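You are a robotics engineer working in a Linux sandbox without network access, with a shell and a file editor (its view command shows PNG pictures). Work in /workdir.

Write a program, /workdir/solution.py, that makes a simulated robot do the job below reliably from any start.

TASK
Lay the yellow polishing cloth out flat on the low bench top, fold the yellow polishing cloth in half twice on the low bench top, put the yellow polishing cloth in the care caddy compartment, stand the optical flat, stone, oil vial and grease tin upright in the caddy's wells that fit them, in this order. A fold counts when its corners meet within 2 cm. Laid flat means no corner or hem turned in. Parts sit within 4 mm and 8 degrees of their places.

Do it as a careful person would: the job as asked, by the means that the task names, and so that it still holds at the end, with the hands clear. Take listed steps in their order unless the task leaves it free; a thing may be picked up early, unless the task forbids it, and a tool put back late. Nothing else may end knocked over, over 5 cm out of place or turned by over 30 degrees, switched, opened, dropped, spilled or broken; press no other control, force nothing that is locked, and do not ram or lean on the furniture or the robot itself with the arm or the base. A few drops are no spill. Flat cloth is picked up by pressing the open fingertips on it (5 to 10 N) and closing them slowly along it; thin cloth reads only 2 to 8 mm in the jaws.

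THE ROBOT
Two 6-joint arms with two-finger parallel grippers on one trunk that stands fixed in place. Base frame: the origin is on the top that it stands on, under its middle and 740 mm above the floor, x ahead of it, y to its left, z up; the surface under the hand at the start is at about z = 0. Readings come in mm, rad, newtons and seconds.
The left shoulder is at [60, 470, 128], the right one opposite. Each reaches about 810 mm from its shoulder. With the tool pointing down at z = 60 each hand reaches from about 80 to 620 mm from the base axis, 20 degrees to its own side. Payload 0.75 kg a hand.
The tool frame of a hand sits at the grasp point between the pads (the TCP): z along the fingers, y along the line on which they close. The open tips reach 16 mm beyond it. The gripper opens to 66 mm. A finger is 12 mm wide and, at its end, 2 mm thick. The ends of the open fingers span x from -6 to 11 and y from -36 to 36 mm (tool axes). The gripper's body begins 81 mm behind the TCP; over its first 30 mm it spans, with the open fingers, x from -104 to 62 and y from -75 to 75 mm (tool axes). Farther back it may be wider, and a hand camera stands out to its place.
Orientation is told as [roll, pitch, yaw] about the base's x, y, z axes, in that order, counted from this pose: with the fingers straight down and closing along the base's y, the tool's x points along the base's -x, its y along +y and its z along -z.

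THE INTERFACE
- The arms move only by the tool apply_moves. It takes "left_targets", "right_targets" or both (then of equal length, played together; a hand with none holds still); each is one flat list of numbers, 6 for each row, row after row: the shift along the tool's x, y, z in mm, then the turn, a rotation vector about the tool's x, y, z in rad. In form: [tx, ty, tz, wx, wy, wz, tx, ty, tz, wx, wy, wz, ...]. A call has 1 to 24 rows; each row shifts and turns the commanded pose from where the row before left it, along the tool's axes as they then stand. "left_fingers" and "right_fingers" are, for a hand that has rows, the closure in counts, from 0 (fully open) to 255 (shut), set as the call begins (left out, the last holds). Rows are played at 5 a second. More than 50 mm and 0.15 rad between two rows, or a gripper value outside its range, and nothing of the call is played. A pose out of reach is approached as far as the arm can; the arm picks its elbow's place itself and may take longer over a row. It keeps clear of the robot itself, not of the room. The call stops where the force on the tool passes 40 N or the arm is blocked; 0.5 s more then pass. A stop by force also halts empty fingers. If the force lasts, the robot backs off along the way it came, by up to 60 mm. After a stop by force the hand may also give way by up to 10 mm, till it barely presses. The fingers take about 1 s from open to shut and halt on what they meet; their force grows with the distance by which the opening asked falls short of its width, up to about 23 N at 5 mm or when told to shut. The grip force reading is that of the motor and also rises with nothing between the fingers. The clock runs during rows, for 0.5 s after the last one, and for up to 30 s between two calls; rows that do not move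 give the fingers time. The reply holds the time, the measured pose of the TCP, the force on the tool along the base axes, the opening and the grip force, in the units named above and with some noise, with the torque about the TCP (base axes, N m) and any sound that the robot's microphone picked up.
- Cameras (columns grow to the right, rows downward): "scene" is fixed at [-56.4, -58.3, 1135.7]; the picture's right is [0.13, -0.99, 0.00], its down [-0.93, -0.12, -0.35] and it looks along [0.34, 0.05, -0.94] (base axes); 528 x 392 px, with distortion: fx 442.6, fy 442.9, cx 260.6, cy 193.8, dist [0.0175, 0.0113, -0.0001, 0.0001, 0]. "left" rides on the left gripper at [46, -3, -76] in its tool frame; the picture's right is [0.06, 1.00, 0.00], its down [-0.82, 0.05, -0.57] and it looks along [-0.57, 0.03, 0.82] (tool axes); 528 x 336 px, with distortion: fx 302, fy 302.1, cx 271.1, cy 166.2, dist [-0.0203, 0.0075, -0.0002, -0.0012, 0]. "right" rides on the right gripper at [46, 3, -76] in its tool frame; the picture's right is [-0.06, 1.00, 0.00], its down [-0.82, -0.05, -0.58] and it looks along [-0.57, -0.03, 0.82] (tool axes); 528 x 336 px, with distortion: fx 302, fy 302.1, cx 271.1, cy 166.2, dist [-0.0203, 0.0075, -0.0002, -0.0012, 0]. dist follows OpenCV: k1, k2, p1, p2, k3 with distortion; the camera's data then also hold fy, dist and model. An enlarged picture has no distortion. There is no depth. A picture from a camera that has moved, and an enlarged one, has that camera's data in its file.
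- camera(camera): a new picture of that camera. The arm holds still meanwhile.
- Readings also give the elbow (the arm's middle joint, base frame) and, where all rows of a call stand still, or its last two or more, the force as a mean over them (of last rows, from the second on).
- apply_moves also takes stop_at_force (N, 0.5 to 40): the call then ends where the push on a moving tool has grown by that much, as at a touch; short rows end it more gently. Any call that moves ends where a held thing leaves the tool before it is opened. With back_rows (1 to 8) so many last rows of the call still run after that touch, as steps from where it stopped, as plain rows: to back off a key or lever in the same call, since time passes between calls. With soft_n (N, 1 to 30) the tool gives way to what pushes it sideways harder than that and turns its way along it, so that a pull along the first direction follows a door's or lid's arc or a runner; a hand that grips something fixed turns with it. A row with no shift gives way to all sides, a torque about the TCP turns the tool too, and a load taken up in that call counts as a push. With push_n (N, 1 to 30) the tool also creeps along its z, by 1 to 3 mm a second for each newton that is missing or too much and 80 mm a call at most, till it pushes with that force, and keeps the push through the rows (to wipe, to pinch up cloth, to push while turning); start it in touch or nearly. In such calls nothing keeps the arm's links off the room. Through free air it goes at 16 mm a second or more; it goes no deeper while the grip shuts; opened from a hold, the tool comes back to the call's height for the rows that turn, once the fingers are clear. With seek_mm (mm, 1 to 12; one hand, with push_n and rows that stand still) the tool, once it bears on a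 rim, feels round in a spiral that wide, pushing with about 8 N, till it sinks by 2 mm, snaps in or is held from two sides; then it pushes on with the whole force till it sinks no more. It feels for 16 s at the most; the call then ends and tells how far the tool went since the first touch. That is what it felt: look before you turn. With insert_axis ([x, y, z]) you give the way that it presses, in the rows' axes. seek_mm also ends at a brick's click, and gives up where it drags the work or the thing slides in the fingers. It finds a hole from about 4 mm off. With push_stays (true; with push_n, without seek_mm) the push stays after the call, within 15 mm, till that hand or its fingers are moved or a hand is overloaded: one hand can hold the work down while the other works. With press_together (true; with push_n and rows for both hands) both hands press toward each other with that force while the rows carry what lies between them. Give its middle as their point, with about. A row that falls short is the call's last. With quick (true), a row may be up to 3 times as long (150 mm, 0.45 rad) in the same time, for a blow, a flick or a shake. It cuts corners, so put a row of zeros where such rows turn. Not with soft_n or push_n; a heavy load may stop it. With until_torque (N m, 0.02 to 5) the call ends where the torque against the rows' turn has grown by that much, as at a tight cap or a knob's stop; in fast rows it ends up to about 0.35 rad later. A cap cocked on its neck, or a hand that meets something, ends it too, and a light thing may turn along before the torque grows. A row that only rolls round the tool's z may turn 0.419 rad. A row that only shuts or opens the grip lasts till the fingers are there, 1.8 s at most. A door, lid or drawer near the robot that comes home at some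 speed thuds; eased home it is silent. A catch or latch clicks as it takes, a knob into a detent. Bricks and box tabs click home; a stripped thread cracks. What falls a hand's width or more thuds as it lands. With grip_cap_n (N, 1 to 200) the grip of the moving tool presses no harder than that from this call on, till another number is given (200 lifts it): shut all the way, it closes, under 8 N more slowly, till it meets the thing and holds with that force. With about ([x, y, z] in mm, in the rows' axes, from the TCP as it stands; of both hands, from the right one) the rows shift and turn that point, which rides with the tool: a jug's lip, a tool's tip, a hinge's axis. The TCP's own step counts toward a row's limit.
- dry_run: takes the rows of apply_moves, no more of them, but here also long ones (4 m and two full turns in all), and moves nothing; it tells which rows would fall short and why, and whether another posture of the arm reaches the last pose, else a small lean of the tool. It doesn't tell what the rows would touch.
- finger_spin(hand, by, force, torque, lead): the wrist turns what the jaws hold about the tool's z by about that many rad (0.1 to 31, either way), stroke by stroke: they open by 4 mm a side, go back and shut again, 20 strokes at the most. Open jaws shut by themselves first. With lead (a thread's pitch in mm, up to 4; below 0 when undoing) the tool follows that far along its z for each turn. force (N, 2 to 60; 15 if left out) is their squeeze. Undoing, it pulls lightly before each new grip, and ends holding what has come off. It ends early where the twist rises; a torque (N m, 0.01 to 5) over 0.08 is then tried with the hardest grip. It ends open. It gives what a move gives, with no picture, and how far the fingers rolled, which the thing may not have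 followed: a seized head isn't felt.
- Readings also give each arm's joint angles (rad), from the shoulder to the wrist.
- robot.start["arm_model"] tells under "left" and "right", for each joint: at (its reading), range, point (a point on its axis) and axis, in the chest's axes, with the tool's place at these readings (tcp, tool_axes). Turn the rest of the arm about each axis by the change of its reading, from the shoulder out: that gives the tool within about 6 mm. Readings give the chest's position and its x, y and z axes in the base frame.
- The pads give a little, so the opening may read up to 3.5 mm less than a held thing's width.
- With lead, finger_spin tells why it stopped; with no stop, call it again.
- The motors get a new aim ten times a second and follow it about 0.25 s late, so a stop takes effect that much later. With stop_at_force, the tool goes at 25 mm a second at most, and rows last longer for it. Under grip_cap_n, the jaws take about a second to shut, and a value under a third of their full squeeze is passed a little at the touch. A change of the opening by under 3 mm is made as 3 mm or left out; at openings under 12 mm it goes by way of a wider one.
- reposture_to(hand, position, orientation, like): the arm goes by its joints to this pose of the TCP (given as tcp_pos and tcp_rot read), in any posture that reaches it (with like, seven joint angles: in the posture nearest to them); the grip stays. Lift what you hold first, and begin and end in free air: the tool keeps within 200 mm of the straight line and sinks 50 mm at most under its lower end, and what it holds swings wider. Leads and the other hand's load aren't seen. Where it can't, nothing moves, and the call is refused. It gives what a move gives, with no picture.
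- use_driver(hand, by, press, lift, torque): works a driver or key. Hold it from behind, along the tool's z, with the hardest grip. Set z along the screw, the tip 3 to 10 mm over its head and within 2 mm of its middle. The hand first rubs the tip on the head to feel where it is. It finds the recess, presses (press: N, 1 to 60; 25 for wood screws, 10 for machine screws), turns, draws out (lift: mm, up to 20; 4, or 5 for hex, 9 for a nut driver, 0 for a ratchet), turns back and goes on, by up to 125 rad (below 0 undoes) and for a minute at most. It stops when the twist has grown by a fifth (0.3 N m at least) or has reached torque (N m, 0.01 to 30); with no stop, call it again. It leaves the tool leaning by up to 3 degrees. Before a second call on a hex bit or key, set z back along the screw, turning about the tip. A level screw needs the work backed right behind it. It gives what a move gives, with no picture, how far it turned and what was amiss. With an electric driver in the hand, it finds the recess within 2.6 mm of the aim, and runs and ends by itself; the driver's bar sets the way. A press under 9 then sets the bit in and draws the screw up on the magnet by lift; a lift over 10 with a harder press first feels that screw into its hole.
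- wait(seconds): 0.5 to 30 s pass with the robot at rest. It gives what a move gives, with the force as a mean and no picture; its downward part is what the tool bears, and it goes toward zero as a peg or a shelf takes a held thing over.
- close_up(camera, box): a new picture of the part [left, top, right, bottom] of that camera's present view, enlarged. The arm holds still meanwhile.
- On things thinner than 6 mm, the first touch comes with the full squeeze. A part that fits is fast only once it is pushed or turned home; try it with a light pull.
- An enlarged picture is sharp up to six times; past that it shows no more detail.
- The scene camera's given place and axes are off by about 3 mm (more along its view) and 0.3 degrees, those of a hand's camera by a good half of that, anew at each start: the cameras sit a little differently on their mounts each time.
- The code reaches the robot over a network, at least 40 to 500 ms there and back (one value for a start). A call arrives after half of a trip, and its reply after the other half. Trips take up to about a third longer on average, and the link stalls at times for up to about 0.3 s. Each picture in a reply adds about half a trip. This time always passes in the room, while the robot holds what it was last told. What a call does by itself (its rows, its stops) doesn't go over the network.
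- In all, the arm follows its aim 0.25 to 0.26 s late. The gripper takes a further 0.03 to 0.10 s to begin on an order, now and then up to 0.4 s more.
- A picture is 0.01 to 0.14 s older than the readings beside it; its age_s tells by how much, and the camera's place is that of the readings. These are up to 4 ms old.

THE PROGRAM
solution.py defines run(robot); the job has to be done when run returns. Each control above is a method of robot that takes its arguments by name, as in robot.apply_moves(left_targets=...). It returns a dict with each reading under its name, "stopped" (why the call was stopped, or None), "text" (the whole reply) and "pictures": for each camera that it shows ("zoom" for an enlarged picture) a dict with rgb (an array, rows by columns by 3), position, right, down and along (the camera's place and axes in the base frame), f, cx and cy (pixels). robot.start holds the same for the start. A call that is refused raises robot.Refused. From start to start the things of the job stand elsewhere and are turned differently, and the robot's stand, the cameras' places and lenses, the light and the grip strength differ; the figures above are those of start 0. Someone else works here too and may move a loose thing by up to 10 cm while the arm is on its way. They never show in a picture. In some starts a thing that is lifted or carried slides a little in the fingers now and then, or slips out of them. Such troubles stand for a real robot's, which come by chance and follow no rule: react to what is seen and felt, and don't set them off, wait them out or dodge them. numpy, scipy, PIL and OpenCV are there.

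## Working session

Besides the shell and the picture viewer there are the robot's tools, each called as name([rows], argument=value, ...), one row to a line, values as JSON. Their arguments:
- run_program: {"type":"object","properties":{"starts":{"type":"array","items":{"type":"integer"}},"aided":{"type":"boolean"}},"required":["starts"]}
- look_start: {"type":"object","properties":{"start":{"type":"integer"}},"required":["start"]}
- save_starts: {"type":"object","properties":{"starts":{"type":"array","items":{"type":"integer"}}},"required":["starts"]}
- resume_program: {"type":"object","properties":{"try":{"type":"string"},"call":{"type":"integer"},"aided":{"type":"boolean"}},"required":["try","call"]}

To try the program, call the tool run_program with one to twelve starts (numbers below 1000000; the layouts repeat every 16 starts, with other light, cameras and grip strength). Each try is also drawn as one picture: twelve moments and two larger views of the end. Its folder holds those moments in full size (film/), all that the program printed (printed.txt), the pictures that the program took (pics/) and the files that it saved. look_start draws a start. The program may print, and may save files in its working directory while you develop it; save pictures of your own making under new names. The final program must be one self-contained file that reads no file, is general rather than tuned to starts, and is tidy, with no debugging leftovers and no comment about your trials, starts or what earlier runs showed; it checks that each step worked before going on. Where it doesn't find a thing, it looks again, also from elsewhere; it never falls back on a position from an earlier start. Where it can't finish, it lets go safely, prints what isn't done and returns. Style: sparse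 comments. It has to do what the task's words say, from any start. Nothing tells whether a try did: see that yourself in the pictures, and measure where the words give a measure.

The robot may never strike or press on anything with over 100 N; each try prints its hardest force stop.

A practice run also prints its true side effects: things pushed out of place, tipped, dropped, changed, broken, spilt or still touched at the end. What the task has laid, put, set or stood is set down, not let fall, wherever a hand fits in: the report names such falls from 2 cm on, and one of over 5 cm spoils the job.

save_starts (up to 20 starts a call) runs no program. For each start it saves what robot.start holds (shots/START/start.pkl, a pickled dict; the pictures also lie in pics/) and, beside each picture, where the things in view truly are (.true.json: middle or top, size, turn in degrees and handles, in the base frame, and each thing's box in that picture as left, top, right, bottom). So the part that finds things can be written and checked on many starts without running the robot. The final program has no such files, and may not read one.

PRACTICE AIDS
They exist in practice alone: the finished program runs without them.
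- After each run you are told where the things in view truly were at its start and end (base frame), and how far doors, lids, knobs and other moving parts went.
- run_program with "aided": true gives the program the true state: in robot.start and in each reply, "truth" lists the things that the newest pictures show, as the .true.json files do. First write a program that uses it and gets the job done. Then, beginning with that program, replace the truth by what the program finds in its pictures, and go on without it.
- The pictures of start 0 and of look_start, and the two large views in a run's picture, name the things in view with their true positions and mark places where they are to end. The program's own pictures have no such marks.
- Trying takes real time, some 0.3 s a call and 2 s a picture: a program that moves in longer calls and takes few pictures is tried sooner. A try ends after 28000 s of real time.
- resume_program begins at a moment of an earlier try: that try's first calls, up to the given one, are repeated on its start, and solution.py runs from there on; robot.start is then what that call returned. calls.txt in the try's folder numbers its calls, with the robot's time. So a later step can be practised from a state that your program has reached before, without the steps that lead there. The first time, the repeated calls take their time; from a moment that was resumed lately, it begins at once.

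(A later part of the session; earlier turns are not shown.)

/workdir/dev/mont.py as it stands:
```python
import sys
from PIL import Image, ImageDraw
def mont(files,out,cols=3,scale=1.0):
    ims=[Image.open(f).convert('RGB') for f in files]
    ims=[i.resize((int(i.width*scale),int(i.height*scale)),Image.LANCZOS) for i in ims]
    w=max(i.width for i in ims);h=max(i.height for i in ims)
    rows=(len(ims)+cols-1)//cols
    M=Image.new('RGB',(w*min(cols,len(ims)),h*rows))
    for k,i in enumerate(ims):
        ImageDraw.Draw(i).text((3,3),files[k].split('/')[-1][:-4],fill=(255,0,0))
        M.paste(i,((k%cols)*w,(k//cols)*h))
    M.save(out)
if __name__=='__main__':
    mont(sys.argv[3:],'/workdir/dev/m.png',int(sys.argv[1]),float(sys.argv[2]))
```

resume_program(try="070_start10", call=238, aided=true)

```text
start 10: the program ran to its end; ended at 503 s after 64 calls; force stops 0; side effects: ck cloth is still touched; picture: runs/077_start10/film.png
truly, at the start (base frame, mm): yellow polishing cloth middle [547.0, 367.0, 21.0], its own corners [[584.0, 370.0, 1.0], [526.0, 456.0, 1.0], [608.0, 385.0, 8.0], [496.0, 216.0, 1.0]], 21% lying open; low bench top top [230.0, -200.0, 0.0], turned 90.0 degrees; care caddy compartment top [353.0, -81.0, 5.0], turned -148.0 degrees; wooden care caddy middle [372.0, -111.0, 11.0], turned -148.0 degrees; round optical flat middle [296.0, 234.0, 34.0], turned 40.0 degrees; red deburring stone middle [199.0, 304.0, 9.0], turned -63.0 degrees; small oil vial middle [297.0, 400.0, 54.0], turned 77.0 degrees; small grease tin middle [234.0, 376.0, 36.0], turned 35.0 degrees; grey care kit board middle [272.0, 359.0, 9.0], turned 91.0 degrees
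truly, at the end (base frame, mm): yellow polishing cloth middle [303.0, 39.0, 5.0], its own corners [[369.0, 118.0, 14.0], [376.0, 101.0, 7.0], [382.0, 110.0, 2.0], [387.0, 109.0, 2.0]], 26% lying open; low bench top top [230.0, -200.0, 0.0], turned 90.0 degrees; care caddy compartment top [359.0, -452.0, 5.0], turned -147.0 degrees; wooden care caddy middle [379.0, -481.0, 11.0], turned -147.0 degrees; round optical flat middle [296.0, 234.0, 34.0], turned 40.0 degrees; red deburring stone middle [199.0, 304.0, 9.0], turned -63.0 degrees; small oil vial middle [297.0, 400.0, 54.0], turned 77.0 degrees; small grease tin middle [234.0, 376.0, 36.0], turned 35.0 degrees; grey care kit board middle [272.0, 359.0, 9.0], turned 91.0 degrees
{'skew': 0, 'end': (7, 4), 'spare': (0, 0), 'marks': [(10, 3, 2), (25, 5, 5), (45, 6, 8), (67, 6, 8), (90, 7, 6), (105, 9, 5), (120, 18, 4), (135, 32, 3), (150, 40, 1), (163, 37, 0), (170, 24, 0), (176, 12, 0), (180, 0, 0)]}
flat e 1.0 z [1. 1. 1. 1.]
ramp L2-L1 (16,-4,1) L3-L4 (1,4,-1) L1 (475,117,11) L4 (469,-200,2) (480,96,148) (479,-189,142)
laid L2-L1 (5,-2,0) L3-L4 (9,-1,0) L1 (374,111,2) L4 (368,-206,1) (234,98,4) (237,-188,11)
left L2-L1 (5,-2,0) L3-L4 (9,-1,0) L1 (374,111,2) L4 (368,-206,1) (220,103,67) (236,-188,11)
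free L4 (376,101,7) rel L1 L2 L3 (6,9,-5) (11,8,-5) (-7,17,7) spread 20.1
```

```bash
cd /workdir; tail -13 runs/077*/log.txt; python3 dev/mont.py 1 0.8 runs/077*/roll.png
```

```text
0 [  23. -139.   23.] L4 [ 133. -161.    1.] L3-L4 [ 9. -1.  0.] L1 [140. 156.   2.]
1 [  61. -125.   24.] L4 [ 135. -160.    1.] L3-L4 [ 8. -1.  0.] L1 [140. 156.   2.]
2 [ 98. -96.  26.] L4 [ 135. -160.    1.] L3-L4 [ 8. -1.  0.] L1 [140. 156.   2.]
3 [131. -55.  26.] L4 [ 133. -160.    1.] L3-L4 [11. -1.  0.] L1 [140. 156.   2.]
4 [141.   0.  28.] L4 [ 148. -133.    4.] L3-L4 [27.  5.  2.] L1 [140. 156.   2.]
5 [139.  36.  34.] L4 [180. -96.   2.] L3-L4 [20. 15.  6.] L1 [140. 156.   2.]
6 [120.  65.  41.] L4 [197. -46.   1.] L3-L4 [14. 19.  6.] L1 [140. 156.   2.]
7 [89. 83. 85.] L4 [187.  50.   1.] L3-L4 [ 1. 23.  7.] L1 [140. 156.   2.]
8 [ 61.  97. 106.] L4 [153. 100.   3.] L3-L4 [-2. 20. 10.] L1 [140. 157.   2.]
9 [ 42. 113. 105.] L4 [129. 135.   6.] L3-L4 [-8. 18.  6.] L1 [140. 157.   2.]
10 [ 31. 132.  84.] L4 [131. 146.   6.] L3-L4 [-9. 17.  7.] L1 [140. 157.   2.]
11 [ 17. 143.  43.] L4 [133. 146.   6.] L3-L4 [-8. 17.  8.] L1 [143. 157.   2.]
12 [  6. 145.   9.] L4 [142. 146.   7.] L3-L4 [-7. 17.  7.] L1 [147. 155.   2.]
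```

```bash
cd /workdir; echo "{'skew':0,'end':(7,-6),'spare':(0,0),'marks':[(10,3,2),(25,4,4),(45,4,5),(67,4,5),(90,4,4),(105,4,3),(120,6,2),(135,12,1),(150,22,0),(163,26,0),(170,20,0),(176,10,0),(180,0,0)]}" > exp/var.txt
```

```text
(no output)
```

resume_program(try="070_start10", call=238, aided=true)

```text
start 10: the program ran to its end; ended at 503 s after 64 calls; force stops 0; side effects: ck cloth is still touched; picture: runs/078_start10/film.png
truly, at the start (base frame, mm): yellow polishing cloth middle [547.0, 367.0, 21.0], its own corners [[584.0, 370.0, 1.0], [526.0, 456.0, 1.0], [608.0, 385.0, 8.0], [496.0, 216.0, 1.0]], 21% lying open; low bench top top [230.0, -200.0, 0.0], turned 90.0 degrees; care caddy compartment top [353.0, -81.0, 5.0], turned -148.0 degrees; wooden care caddy middle [372.0, -111.0, 11.0], turned -148.0 degrees; round optical flat middle [296.0, 234.0, 34.0], turned 40.0 degrees; red deburring stone middle [199.0, 304.0, 9.0], turned -63.0 degrees; small oil vial middle [297.0, 400.0, 54.0], turned 77.0 degrees; small grease tin middle [234.0, 376.0, 36.0], turned 35.0 degrees; grey care kit board middle [272.0, 359.0, 9.0], turned 91.0 degrees
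truly, at the end (base frame, mm): yellow polishing cloth middle [304.0, 34.0, 5.0], its own corners [[380.0, 111.0, 8.0], [383.0, 95.0, 3.0], [372.0, 114.0, 3.0], [377.0, 114.0, 4.0]], 26% lying open; low bench top top [230.0, -200.0, 0.0], turned 90.0 degrees; care caddy compartment top [359.0, -452.0, 5.0], turned -147.0 degrees; wooden care caddy middle [379.0, -481.0, 11.0], turned -147.0 degrees; round optical flat middle [296.0, 234.0, 34.0], turned 40.0 degrees; red deburring stone middle [199.0, 304.0, 9.0], turned -63.0 degrees; small oil vial middle [297.0, 400.0, 54.0], turned 77.0 degrees; small grease tin middle [234.0, 376.0, 36.0], turned 35.0 degrees; grey care kit board middle [272.0, 359.0, 9.0], turned 91.0 degrees
{'skew': 0, 'end': (7, -6), 'spare': (0, 0), 'marks': [(10, 3, 2), (25, 4, 4), (45, 4, 5), (67, 4, 5), (90, 4, 4), (105, 4, 3), (120, 6, 2), (135, 12, 1), (150, 22, 0), (163, 26, 0), (170, 20, 0), (176, 10, 0), (180, 0, 0)]}
flat e 1.0 z [1. 1. 1. 1.]
ramp L2-L1 (14,-5,1) L3-L4 (2,6,0) L1 (477,120,12) L4 (467,-196,1) (480,96,149) (478,-188,134)
laid L2-L1 (5,-2,0) L3-L4 (10,-1,0) L1 (373,112,2) L4 (368,-205,1) (233,97,4) (238,-186,15)
left L2-L1 (6,-2,0) L3-L4 (10,0,0) L1 (373,112,2) L4 (368,-206,1) (220,102,67) (238,-187,15)
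free L4 (383,95,3) rel L1 L2 L3 (-11,19,0) (-6,19,1) (-3,16,5) spread 22.0
```

```bash
cd /workdir; tail -13 runs/078*/log.txt; python3 dev/mont.py 1 0.8 runs/078*/roll.png
```

```text
0 [  24. -138.   23.] L4 [ 134. -161.    1.] L3-L4 [10.  0.  0.] L1 [139. 157.   2.]
1 [  61. -125.   22.] L4 [ 136. -160.    1.] L3-L4 [10.  0.  0.] L1 [139. 156.   2.]
2 [ 98. -98.  20.] L4 [ 136. -160.    1.] L3-L4 [10.  0.  0.] L1 [139. 156.   2.]
3 [130. -58.  21.] L4 [ 135. -159.    1.] L3-L4 [11. -1.  0.] L1 [139. 157.   2.]
4 [138.  -3.  20.] L4 [ 147. -138.   11.] L3-L4 [25.  4.  5.] L1 [139. 157.   2.]
5 [137.  30.  22.] L4 [ 172. -107.    4.] L3-L4 [22. 12.  2.] L1 [139. 157.   2.]
6 [123.  63.  26.] L4 [197. -55.   2.] L3-L4 [16. 17.  5.] L1 [139. 157.   2.]
7 [99. 90. 35.] L4 [203.   1.   2.] L3-L4 [10. 19.  5.] L1 [139. 157.   2.]
8 [ 71. 109.  54.] L4 [193.  62.   2.] L3-L4 [ 3. 19.  4.] L1 [139. 157.   2.]
9 [ 44. 117.  73.] L4 [165. 111.   1.] L3-L4 [-1. 19.  5.] L1 [138. 158.   3.]
10 [ 28. 124.  73.] L4 [148. 137.   3.] L3-L4 [-3. 18.  4.] L1 [137. 159.   2.]
11 [ 17. 133.  38.] L4 [149. 137.   3.] L3-L4 [-3. 18.  4.] L1 [138. 159.   2.]
12 [  5. 137.  13.] L4 [149. 140.   3.] L3-L4 [-3. 16.  5.] L1 [138. 159.   3.]
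```

```bash
cd /workdir; wc -l src/*.py; cat src/00_base.py src/10_rig.py
```

```text
   285 src/00_base.py
   307 src/10_rig.py
   281 src/20_see.py
   220 src/25_parts.py
   230 src/30_job.py
   507 src/40_cloth.py
   314 src/50_parts.py
    15 src/60_run.py
  2159 total
import copy
import itertools
import math

import cv2
import numpy as np
from scipy import ndimage, optimize
from scipy.spatial.transform import Rotation

HANDS = ("left", "right")
UP = np.array([0.0, 0.0, 1.0])
DOWN_AXES = np.diag([-1.0, 1.0, -1.0])
FULL_OPEN = 66.0
FINGER_END = np.array([2.5, 0.0, 16.0])


class Failed(Exception):
    pass


def other(hand):
    return HANDS[1 - HANDS.index(hand)]


# ---------------------------------------------------------------- geometry

def vec(*a):
    return np.array(a, float)


def norm(v):
    return float(np.linalg.norm(v))


def unit(v):
    return np.asarray(v, float) / max(norm(v), 1e-9)


def at(p, z):
    return vec(p[0], p[1], z)


def heading(a):
    return vec(math.cos(a), math.sin(a), 0.0)


def bearing(v):
    return math.atan2(v[1], v[0])


def wrap(a, period=2 * math.pi):
    return (a + period / 2) % period - period / 2


def turn(v):
    return cv2.Rodrigues(np.asarray(v, float))[0]


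def turn_of(R):
    return Rotation.from_matrix(R).as_rotvec()


def pose(p, R):
    T = np.eye(4)
    T[:3, :3], T[:3, 3] = R, p
    return T


def inv(T):
    return pose(-T[:3, :3].T @ T[:3, 3], T[:3, :3].T)


def apply(T, P):
    return np.asarray(P, float) @ T[:3, :3].T + T[:3, 3]


def shifted(T, d):
    return pose(T[:3, 3] + d, T[:3, :3])


def pointing_down(yaw=0.0, lean=(0.0, 0.0)):
    """Tool axes turned by yaw, the fingers then leaning toward the level vector lean (rad)."""
    return turn([lean[1], -lean[0], 0.0]) @ turn([0.0, 0.0, yaw]) @ DOWN_AXES


def between(A, B, s):
    w = turn_of(A[:3, :3].T @ B[:3, :3])
    return pose(A[:3, 3] + s * (B[:3, 3] - A[:3, 3]), A[:3, :3] @ turn(s * w))


# ---------------------------------------------------------------- cameras

class View:
    hidden, floor = None, -np.inf

    def __init__(self, pic):
        self.rgb = np.ascontiguousarray(pic["rgb"])
        self.h, self.w = self.rgb.shape[:2]
        self.K = np.array([[pic["f"], 0, pic["cx"]], [0, pic.get("fy", pic["f"]), pic["cy"]], [0, 0, 1.0]])
        if pic.get("dist") is not None:
            self.rgb = cv2.undistort(self.rgb, self.K, np.asarray(pic["dist"], float))
        u, _, v = np.linalg.svd(np.column_stack([pic["right"], pic["down"], pic["along"]]))
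        self.T = pose(pic["position"], u @ v)

    @property
    def eye(self):
        return self.T[:3, 3]

    def scale(self, P):
        """Pixels to the millimetre at this point."""
        return self.K[0, 0] / max((P - self.eye) @ self.T[:3, 2], 30.0)

    def shows(self, uv):
        inside = ((uv > 3) & (uv < [self.w - 4, self.h - 4])).all(1)
        if self.hidden is not None:
            inside[inside] = ~self.hidden[uv[inside, 1].astype(int), uv[inside, 0].astype(int)]
        return inside

    def project(self, P):
        c = (np.asarray(P, float) - self.eye) @ self.T[:3, :3]
        return (c / np.maximum(c[..., 2:], 1e-3) @ self.K.T)[..., :2]

    def rays(self, uv):
        uv = np.asarray(uv, float)
        return np.concatenate([uv, np.ones(uv.shape[:-1] + (1,))], -1) @ np.linalg.inv(self.K).T @ self.T[:3, :3].T

    def on_level(self, uv, z=0.0):
        d = self.rays(uv)
        return self.eye + d * ((z - self.eye[2]) / np.minimum(d[..., 2:], -1e-3))

    def homography(self, z=0.0):
        R = self.T[:3, :3].T
        return self.K @ np.column_stack([R[:, 0], R[:, 1], R @ (z * UP - self.eye)])


class Grid:
    """A top view: rows run along x, columns along y."""

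    def __init__(self, lo, hi, cell=1.0):
        self.lo, self.cell = np.array(lo[:2], float), cell
        self.shape = tuple(int(n) for n in np.ceil((np.array(hi[:2]) - self.lo) / cell))
        self.A = np.array([[0, cell, self.lo[0]], [cell, 0, self.lo[1]], [0, 0, 1.0]])

    def to_world(self, cr):
        return np.asarray(cr, float)[..., ::-1] * self.cell + self.lo

    def to_cell(self, P):
        return ((np.asarray(P, float)[..., :2] - self.lo) / self.cell)[..., ::-1]

    def points(self):
        return self.to_world(np.stack(np.meshgrid(np.arange(self.shape[1]), np.arange(self.shape[0])), -1))

    def warp(self, view, image, z=0.0):
        return cv2.warpPerspective(image, view.homography(z) @ self.A, self.shape[::-1],
                                   flags=cv2.INTER_LINEAR | cv2.WARP_INVERSE_MAP)

    def sample(self, image, P, outside=0.0):
        cr = self.to_cell(P)
        return ndimage.map_coordinates(image, [cr[..., 1], cr[..., 0]], order=1, cval=outside, output=float)

    def fill(self, polygon, image=None):
        image = np.zeros(self.shape, np.uint8) if image is None else image
        return cv2.fillPoly(image, [np.round(self.to_cell(polygon) * 8).astype(np.int32)], 1, shift=3)


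def disc(radius):
    n = 2 * int(round(radius)) + 1
    return cv2.getStructuringElement(cv2.MORPH_ELLIPSE, (n, n))


class Speckles:
    """The bench top's grain as the scene camera sees it; a hand camera finds its place on it."""

    def __init__(self, views, grid):
        self.grid = grid
        self.map, self.known = np.zeros(grid.shape, np.float32), np.zeros(grid.shape, bool)
        for view in views:
            grain, ok = self.grain(view, grid, view.rgb)
            self.map[ok] = grain[ok]
            self.known |= ok

    @staticmethod
    def grain(view, grid, rgb):
        top = grid.warp(view, rgb).astype(np.float32)
        grey = top.mean(2) + 1
        if not (grey > 5).any():
            return np.zeros(grid.shape, np.float32), np.zeros(grid.shape, bool)
        ok = (grey > 0.55 * np.percentile(grey[grey > 5], 85)) & (np.ptp(top, axis=2) < 0.3 * grey)
        d = np.dstack([grid.points() - view.eye[:2], np.full(grid.shape, -view.eye[2])])
        ok &= (d @ view.T[:3, 2] > 10) & ((d * d).sum(2) < 2.2 * view.eye[2] * view.K[0, 0])
        ok = cv2.erode(ok.astype(np.uint8), np.ones((13, 13), np.uint8)) > 0
        level = np.log(grey)
        fine = cv2.GaussianBlur(level, (0, 0), 0.9) - cv2.GaussianBlur(level, (0, 0), 2.5)
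        return np.clip(fine, -0.06, 0.06) * ok, ok

    def matches(self, view, reach, half=18):
        """Rows of (x, y as the view places a patch; x, y where it lies on the map)."""
        c = self.grid.to_cell(view.on_level([view.w / 2, view.h / 4]))[::-1].round().astype(int)
        lo, hi = np.maximum(c - 260, 0), np.minimum(c + 260, self.grid.shape)
        if (hi - lo).min() < 2 * (half + reach) + 2:
            return np.zeros((0, 4))
        part = np.s_[lo[0]:hi[0], lo[1]:hi[1]]
        grid = Grid(self.grid.lo + lo, self.grid.lo + hi - 0.5)
        grain, ok = self.grain(view, grid, cv2.GaussianBlur(view.rgb, (0, 0), 0.8))
        ground, span = self.map[part], half + reach
        cover = cv2.blur((ok & self.known[part]).astype(np.float32), (2 * half, 2 * half))
        found = []
        for r, c in np.argwhere(cover[span:-span:12, span:-span:12] > 0.6) * 12 + span:
            s = cv2.matchTemplate(ground[r - span:r + span, c - span:c + span],
                                  grain[r - half:r + half, c - half:c + half], cv2.TM_CCOEFF_NORMED)
            _, best, _, (j, i) = cv2.minMaxLoc(s)
            if best > 0.45 and 0 < i < 2 * reach and 0 < j < 2 * reach:
                peak = lambda a, b: 0.5 * (a - b) / (a - 2 * best + b - 1e-9)
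                move = vec(j - reach + peak(s[i, j - 1], s[i, j + 1]), i - reach + peak(s[i - 1, j], s[i + 1, j]))
                found.append([*grid.to_world([c, r]), *grid.to_world(move + [c, r])])
        return np.array(found).reshape(-1, 4)


# ---------------------------------------------------------------- arms

class Arm:
    """Kinematics, and a fitted model of where the hand truly is when it reads a pose."""
    JOINTS = [0, 1, 3, 4, 5, 6]
    SPREAD = np.r_[0.01, 0.01, 0.01, 0.04, 0.04, 0.04, [3.0] * 3, [0.005] * 3, [1.5] * 3, [0.004] * 3]

    def __init__(self, model, chest):
        pick = lambda key: np.array([model[key][j] for j in self.JOINTS], float)
        q, points = pick("at"), pick("point") + chest
        self.limits, self.side, self.shoulder = pick("range"), pick("axis")[0][2], points[1]
        upper = points[2] - self.shoulder
        self.upper, self.fore = norm(upper), norm(points[4] - points[2])
        self.hand = norm(model["tcp"] + chest - points[4])
        self.crook = math.atan2(upper @ heading(self.side * q[0]), upper[2]) - q[1]
        self.fit, self.doubt = np.zeros(len(self.SPREAD)), np.eye(len(self.SPREAD))

    def inverse(self, T):
        """Joint angles (elbow up, wrist bent down), and their axes and places."""
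        wrist = T[:3, 3] - self.hand * T[:3, 2]
        w = wrist - self.shoulder
        d = np.clip(norm(w), 60.0, self.upper + self.fore - 0.01)
        swing = bearing(w)
        lift = math.atan2(math.hypot(w[0], w[1]), w[2])
        lift -= math.acos((self.upper ** 2 + d * d - self.fore ** 2) / (2 * self.upper * d))
        bend = math.pi - math.acos((self.upper ** 2 + self.fore ** 2 - d * d) / (2 * self.upper * self.fore))
        F = turn([0, 0, swing]) @ turn([0, lift + bend, 0])
        M = F.T @ T[:3, :3]
        roll, twist = math.atan2(M[1, 2], M[0, 2]), math.atan2(M[2, 1], -M[2, 0])
        pitch = math.acos(max(-1.0, min(1.0, M[2, 2])))
        q = vec(self.side * swing, lift - self.crook, bend + self.crook, self.side * roll, pitch, self.side * twist)
        axes = np.array([UP, F[:, 1], F[:, 1], F[:, 2], F @ heading(roll + math.pi / 2), T[:3, 2]])
        return q, axes, np.array([self.shoulder, self.shoulder, wrist - self.fore * F[:, 2], wrist, wrist, wrist])

    def margin(self, T):
        """How far (rad) a pose is from joint ends, a stretched elbow, a straight wrist and the trunk."""
        q = self.inverse(T)[0]
        ends = min(np.min(q - self.limits[:, 0]), np.min(self.limits[:, 1] - q))
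        inward = -np.sign(self.shoulder[1]) * self.side * q[0]
        return float(min(ends - 0.05, q[2] - self.crook - 0.35, q[4] - 0.2, 2.0 - abs(q[3]), 3 * (1.15 + inward), 3 * (1.28 - inward)))

    def sensitivity(self, T):
        _, axes, points = self.inverse(T)
        p, R, E, O = T[:3, 3], T[:3, :3], np.eye(3), np.zeros((3, 3))
        return np.block([[np.cross(axes, p - points).T, E, np.cross(E, p).T, R, O], [axes.T, O, E, O, R]]) * self.SPREAD

    def true(self, T, sign=1.0):
        e = sign * self.sensitivity(T) @ self.fit
        return pose(T[:3, 3] + e[:3], turn(e[3:]) @ T[:3, :3])

    def read(self, T):
        guess = self.true(T, -1.0)
        return guess @ inv(self.true(guess)) @ T

    def learn(self, T, error, spread):
        J = self.sensitivity(T)
        S = J @ self.doubt @ J.T + spread + np.diag([0.5 ** 2] * 3 + [0.002 ** 2] * 3)
        miss = error - J @ self.fit
        if miss @ np.linalg.solve(S, miss) > 60:
            return False
        gain = self.doubt @ J.T @ np.linalg.inv(S)
        self.fit, self.doubt = self.fit + gain @ miss, self.doubt - gain @ J @ self.doubt
        return True

    def uncertainty(self, T):
        J = self.sensitivity(T)[:3]
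        return math.sqrt(np.trace(J @ self.doubt @ J.T))


# ---------------------------------------------------------------- motion and looking

FELL_SHORT = "fell short"


class Rig:
    def __init__(self, robot):
        self.robot = robot
        self.state = dict(robot.start)
        chest = np.array(self.state["chest position"], float)
        self.arm = {h: Arm(robot.start["arm_model"][h], chest) for h in HANDS}
        self.white, self.scene_scale = None, 1.0
        self.scene = self.picture("scene")
        self.speckles = None
        self.mount_error = {h: np.zeros(3) for h in HANDS}

    def call(self, name, **args):
        reply = getattr(self.robot, name)(**args)
        self.state.update({k: v for k, v in reply.items() if k != "pictures"})
        return reply

    def reading(self, hand):
        R = Rotation.from_euler("xyz", self.state[hand + "_tcp_rot"]).as_matrix() @ DOWN_AXES
        return pose(self.state[hand + "_tcp_pos"], R)

    def where(self, hand):
        return self.arm[hand].true(self.reading(hand))

    def width(self, hand):
        return self.state[hand + "_grip_width"]

    def force(self, hand):
        return np.array(self.state[hand + "_wrist_force"], float)

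    def picture(self, camera):
        view = View(self.call("camera", camera=camera)["pictures"][camera])
        view.white = self.white if camera == "scene" and self.white is not None else white_of(view)
        view.T[2, 3] /= self.scene_scale if camera == "scene" else 1.0
        return view

    def close_up(self, box):
        view = View(self.call("close_up", camera="scene", box=[int(round(b)) for b in box])["pictures"]["zoom"])
        view.white = self.scene.white
        view.T[2, 3] /= self.scene_scale
        return view

    def zoom(self, points):
        """A close-up of the scene camera that holds these points."""
        uv = self.scene.project(points)
        size = vec(self.scene.w, self.scene.h)
        half = size / 2 * np.clip((np.ptp(uv, axis=0) / size).max() + 0.01, 1 / 6, 1.0)
        mid = np.clip((uv.min(0) + uv.max(0)) / 2, half, size - half)
        return self.close_up([*(mid - half), *(mid + half)])

    def tiles(self, lo, hi, span=330.0):
        """Close-ups that cover this part of the bench, each about span mm wide."""
        size = vec(self.scene.w, self.scene.h)
        uv = self.scene.project(np.dstack([Grid(lo, np.add(hi, 20), 20).points()] * 2)[..., :3] * [1, 1, 0]).reshape(-1, 2)
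        uv = uv[((uv > 0) & (uv < size)).all(1)]
        mid = at(np.add(lo, hi) / 2, 0)
        box = size * np.clip(span * self.scene.K[0, 0] / norm(mid - self.scene.eye) / size[0], 1 / 6, 1.0)
        counts = np.maximum(1, np.ceil((np.ptp(uv, axis=0) - 0.1 * box) / (0.9 * box))).astype(int)
        slack = np.minimum(np.ptp(uv, axis=0) - box, 0) / 2
        starts = [np.linspace(uv[:, k].min() + slack[k], uv[:, k].max() - box[k] - slack[k], counts[k]) for k in (0, 1)]
        views = []
        for corner in ((u, v) for v in starts[1] for u in starts[0]):
            corner = np.clip(corner, 0, size - box)
            if ((uv > corner + 0.08 * box) & (uv < corner + 0.92 * box)).all(1).any():
                views.append(self.close_up([*corner, *(corner + box)]))
        return views

    def sight_fingers(self, hand):
        """Finds how the hand's camera truly sits, from where it sees the fingers' edges."""
        view = self.picture(hand)
        view.T = inv(self.reading(hand)) @ view.T
        P, D, half = [], [], self.width(hand) / 2 + 0.65
        for s in (-1, 1):
            rim = np.array([[14.1, half + 14.1, -14], [7.8, half + 2.1, 16], [7.8, half, 16],
                            [-2.1, half, 16], [-9.6, half + 1.2, -14]]) * [1, s, 1]
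            for a, b in (rim[0:2], rim[2:4], rim[3:5]):
                marks = np.linspace(0.12, 0.88, 12)
                P += [a + (b - a) * t for t in marks]
                D += [s * unit(b - a)] * len(marks)
        P, D = np.array(P), np.array(D)
        x, share = fit_edges([view], lambda x, _: (P + x, D, np.tile(np.eye(3), (len(P), 1, 1))),
                             [0, 0, 0], [2, 2, 2], (5, 3, 1.5, 1), darker=True)
        if share > 0.7:
            self.mount_error[hand] = x
        return share > 0.7

    def look(self, hand, learn=True):
        """A picture of the hand's camera, placed where it truly is."""
        view = self.picture(hand)
        T, arm = self.reading(hand), self.arm[hand]
        view.mount = shifted(inv(T) @ view.T, -self.mount_error[hand])
        view.T = view.mount
        view.hidden = fingers_in(view, self.width(hand))
        view.T = arm.true(T) @ view.mount
        view.fixed = bool(learn) and self.speckles is not None and self.locate(view, T, arm)
        view.T = arm.true(T) @ view.mount
        return view

    def locate(self, view, T, arm):
        x = arm.sensitivity(T) @ arm.fit
        for reach in (32, 8, 3) if arm.uncertainty(T) > 2.5 else (10, 3):
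            m = self.speckles.matches(view, reach)
            if len(m) >= 12 and reach > 8:
                agree = cv2.estimateAffine2D(m[:, :2].copy(), m[:, 2:].copy(), ransacReprojThreshold=2.0)[1]
                m = m[agree.ravel() > 0]
            if len(m) < 12:
                return False
            uv = view.project(np.c_[m[:, :2], np.zeros(len(m))])

            def misses(x):
                view.T = pose(T[:3, 3] + x[:3], turn(x[3:]) @ T[:3, :3]) @ view.mount
                return np.r_[((view.on_level(uv)[:, :2] - m[:, 2:]) / 0.4).ravel(), x[:3] / 15, x[3:] / 0.1]

            fit = optimize.least_squares(misses, x, loss="soft_l1", x_scale=[1, 1, 1, 0.01, 0.01, 0.01])
            x = fit.x
            misses(x)
        return len(m) >= 25 and arm.learn(T, x, 2 * np.linalg.inv(fit.jac.T @ fit.jac))

    def play(self, paths, fingers=None, **options):
        """Plays equally long lists of poses, one row each; returns why it stopped, if it did."""
        rows = {}
        for hand, path in paths.items():
            last, rows[hand] = self.reading(hand), []
            for T in path:
                if T is not None and self.arm[hand].margin(T) < -0.15:
                    raise Failed("the %s hand cannot reach %s" % (hand, T[:3, 3].round()))
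                T = last if T is None else self.arm[hand].read(T)
                D = inv(last) @ T
                rows[hand].append([*D[:3, 3], *turn_of(D[:3, :3])])
                last = T
        for i in range(0, len(next(iter(rows.values()))), 24):
            args = {h + "_targets": [round(float(x), 5) for r in rows[h][i:i + 24] for x in r] for h in rows}
            for hand, opening in (fingers or {}).items():
                args[hand + "_fingers"] = int(np.clip(round(255 * (1 - opening / FULL_OPEN)), 0, 255))
            stopped = self.call("apply_moves", **args, **options)["stopped"]
            if stopped:
                return stopped
            for hand, path in paths.items():
                T = path[min(i + 23, len(path) - 1)]
                if T is not None and not options and norm(T[:3, 3] - self.where(hand)[:3, 3]) > 35:
                    return FELL_SHORT
        return None

    def follow(self, ways, step=40.0, twist=0.13, fingers=None, **options):
        """Moves through way points (equally many for each hand) at up to step mm a row."""
        last = {h: self.where(h) for h in ways}
        paths = {h: [] for h in ways}
        for goals in zip(*ways.values()):
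            goals = dict(zip(ways, goals))
            gaps = [inv(last[h]) @ goals[h] for h in ways]
            n = max(1, *(math.ceil(max(norm(D[:3, 3]) / step, norm(turn_of(D[:3, :3])) / twist)) for D in gaps))
            for h in ways:
                paths[h] += [between(last[h], goals[h], (i + 1) / n) for i in range(n)]
            last = goals
        return self.play(paths, fingers, **options)

    def lower(self, goals, heights, up=UP, **options):
        """Comes down on the goals in stages, aiming anew each time, as the joints lag."""
        for z in heights:
            stopped = self.follow({h: [shifted(T, z * up)] for h, T in goals.items()}, 13.0, **options)
            if stopped:
                return stopped
        return None

    def grip(self, openings, rows=5, **options):
        return self.play({h: [None] * rows for h in openings}, openings, **options)

    def press(self, paths, force, fingers=None):
        """Plays rows while the fingertips bear straight down on the bench; leaning hands take turns."""
        if all(self.where(h)[2, 2] < -0.99 for h in paths):
            return self.play(paths, fingers, push_n=force)
        for h, path in paths.items():
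            self.play({h: path}, fingers and {h: fingers[h]}, push_n=force, insert_axis=(-self.where(h)[2, :3]).tolist())

    def swing(self, hand, A, B, count=12):
        """Way points from A to B that turn about the shoulder and keep the wrist within its range."""
        arm = self.arm[hand]
        c = at(arm.shoulder, 0)
        spin = lambda angle: pose(c - turn([0, 0, angle]) @ c, turn([0, 0, angle]))
        ends = []
        for T in (A, B):
            angle = bearing(T[:3, 3] - arm.hand * T[:3, 2] - c)
            roll = arm.side * arm.inverse(T)[0][5]
            ends.append((angle, roll, spin(-angle) @ T @ pose(0, turn([0, 0, -roll]))))
        (a, r, A0), (b, s, B0) = ends
        return [spin(a + (b - a) * t) @ between(A0, B0, t) @ pose(0, turn([0, 0, r + (s - r) * t]))
                for t in np.linspace(0, 1, count + 1)[1:]]

    def within_reach(self, hand, T):
        """The pose, drawn toward the shoulder if it lies too far out, and forward if too near the trunk."""
        arm = self.arm[hand]
        forward = heading(np.sign(arm.shoulder[1]) * (math.pi / 2 - 1.29))
        T = shifted(T, forward * max(0.0, (arm.shoulder + arm.hand * T[:3, 2] - T[:3, 3]) @ forward))
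        w = T[:3, 3] - arm.hand * T[:3, 2] - arm.shoulder
        most = (arm.upper + arm.fore) * math.cos(0.19)
        if norm(w) <= most:
            return T
        flat = math.hypot(w[0], w[1])
        return shifted(T, at(w, 0) * (math.sqrt(max(most ** 2 - w[2] ** 2, 1.0)) / flat - 1))

    def eased(self, hand, T):
        """The pose brought within reach, and leaning no more than the wrist allows there."""
        lean = np.cross(T[:3, 2], -UP)
        options = [self.within_reach(hand, pose(T[:3, 3], turn(s * lean) @ T[:3, :3])) for s in np.linspace(0, 1, 6)]
        return next((B for B in options if self.arm[hand].margin(B) > 0), options[0])

    def route(self, goals, height):
        """Way points up to the height, across, and down to the goals; two hands keep a gap while they turn."""
        ends = [{h: self.where(h) for h in HANDS}, {**{h: self.where(h) for h in HANDS}, **goals}]
        ways = {}
        for hand, B in goals.items():
            high = []
            for end in ends:
                gap = at(end[hand][:3, 3] - end[other(hand)][:3, 3], 0)
                aside = unit(gap) * np.clip((300 - norm(gap)) / 2, 0, 70) * (len(goals) > 1)
                high.append(shifted(end[hand], aside + UP * max(0.0, height - end[hand][2, 3])))
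            A = ends[0][hand]
            far = norm((B - A)[:2, 3]) + 300 * norm(turn_of(A[:3, :3].T @ B[:3, :3])) > 15
            way = [shifted(A, UP * (high[0] - A)[2, 3]), high[0]] + self.swing(hand, *high, count=6) if far else [A] * 8
            way.append(shifted(B, UP * (way[-1] - B)[2, 3] * far))
            ways[hand] = [self.eased(hand, T) if far else T for T in way] + [B]
        return ways

    def detour(self, hand, way):
        """Goes by the joints to the end of a way that the wrist cannot follow."""
        arm = self.arm[hand]
        try:
            self.follow({hand: way[:1]})
        except Failed:
            pass
        T = arm.read(way[-2] if arm.margin(way[-2]) > 0 else way[-1])
        try:
            return self.call("reposture_to", hand=hand, position=T[:3, 3].tolist(), like=np.insert(arm.inverse(T)[0], 2, 0).tolist(),
                             orientation=Rotation.from_matrix(T[:3, :3] @ DOWN_AXES).as_euler("xyz").tolist())["stopped"]
        except self.robot.Refused:
            raise Failed("the %s hand finds no way to its place" % hand) from None

    def travel(self, goals, height=150.0, step=44.0, fingers=None):
        for _ in range(3):
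            ways = self.route(goals, height)
            try:
                stopped = (self.follow({h: way[:-2] for h, way in ways.items()}, step, fingers=fingers)
                           or self.follow({h: way[-2:] for h, way in ways.items()}, step))
            except Failed as e:
                log("detour", e)
                stopped = any([self.detour(h, way) for h, way in ways.items()]) or self.follow(
                    {h: way[-1:] for h, way in ways.items()}, step, fingers=fingers)
            if not stopped and all(norm(B[:3, 3] - self.where(h)[:3, 3]) < 25 for h, B in goals.items()):
                return
            log("travel", stopped, {h: (B[:3, 3], self.where(h)[:3, 3]) for h, B in goals.items()})
            height += 30
        raise Failed("a hand did not get to its place")

    def park(self, *hands):
        goals = {}
        for hand in hands or HANDS:
            arm = self.arm[hand]
            out = -1.05 * arm.side
            goals[hand] = pose(at(arm.shoulder + 290 * heading(out), 250), pointing_down(out))
        goals = {h: T for h, T in goals.items() if norm(T[:3, 3] - self.where(h)[:3, 3]) > 30}
        if goals:
            self.travel(goals, 200.0)


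def fingers_in(view, opening):
    """Where the fingers hide the view of a hand's camera, which is placed in the tool's frame."""
    hidden = np.zeros((view.h, view.w), np.uint8)
    for s in (-1, 1):
        finger = [[x + np.sign(x) * 0.24 * d, s * (opening / 2 + t * (2.5 + 0.42 * d)), FINGER_END[2] - d]
                  for d in (0, 68) for x in (-2.5, 8.0) for t in (0, 1)]
        cv2.fillConvexPoly(hidden, cv2.convexHull(view.project(finger).round().astype(np.int32)), 1)
    return cv2.dilate(hidden, disc(4)) > 0


def tip_pose(tip, R):
    return pose(tip - R @ FINGER_END, R)


def tip_of(T):
    return apply(T, FINGER_END)


def leaning(yaw, lean):
    """Tool axes whose closing line stays level while the fingers lean toward the yaw."""
    return pointing_down(yaw, heading(yaw)[:2] * lean)


def stretch_to(arm, tip, R, most=575.0):
    """The pose with its fingertips at tip, leaning as far as the arm's reach demands."""
    forward = heading(np.sign(arm.shoulder[1]) * (math.pi / 2 - 1.23))
    for _ in range(70):
        T = tip_pose(tip, R)
        w = T[:3, 3] - arm.hand * T[:3, 2] - arm.shoulder
        if w @ forward < 0:
            way = -forward
        elif norm(w) > most or (w[2] > 250 and arm.inverse(T)[0][4] > 2.0):
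            way = unit(at(w, 0))
        else:
            break
        R = turn(np.cross(way, UP) * 0.025) @ R
    return T
```

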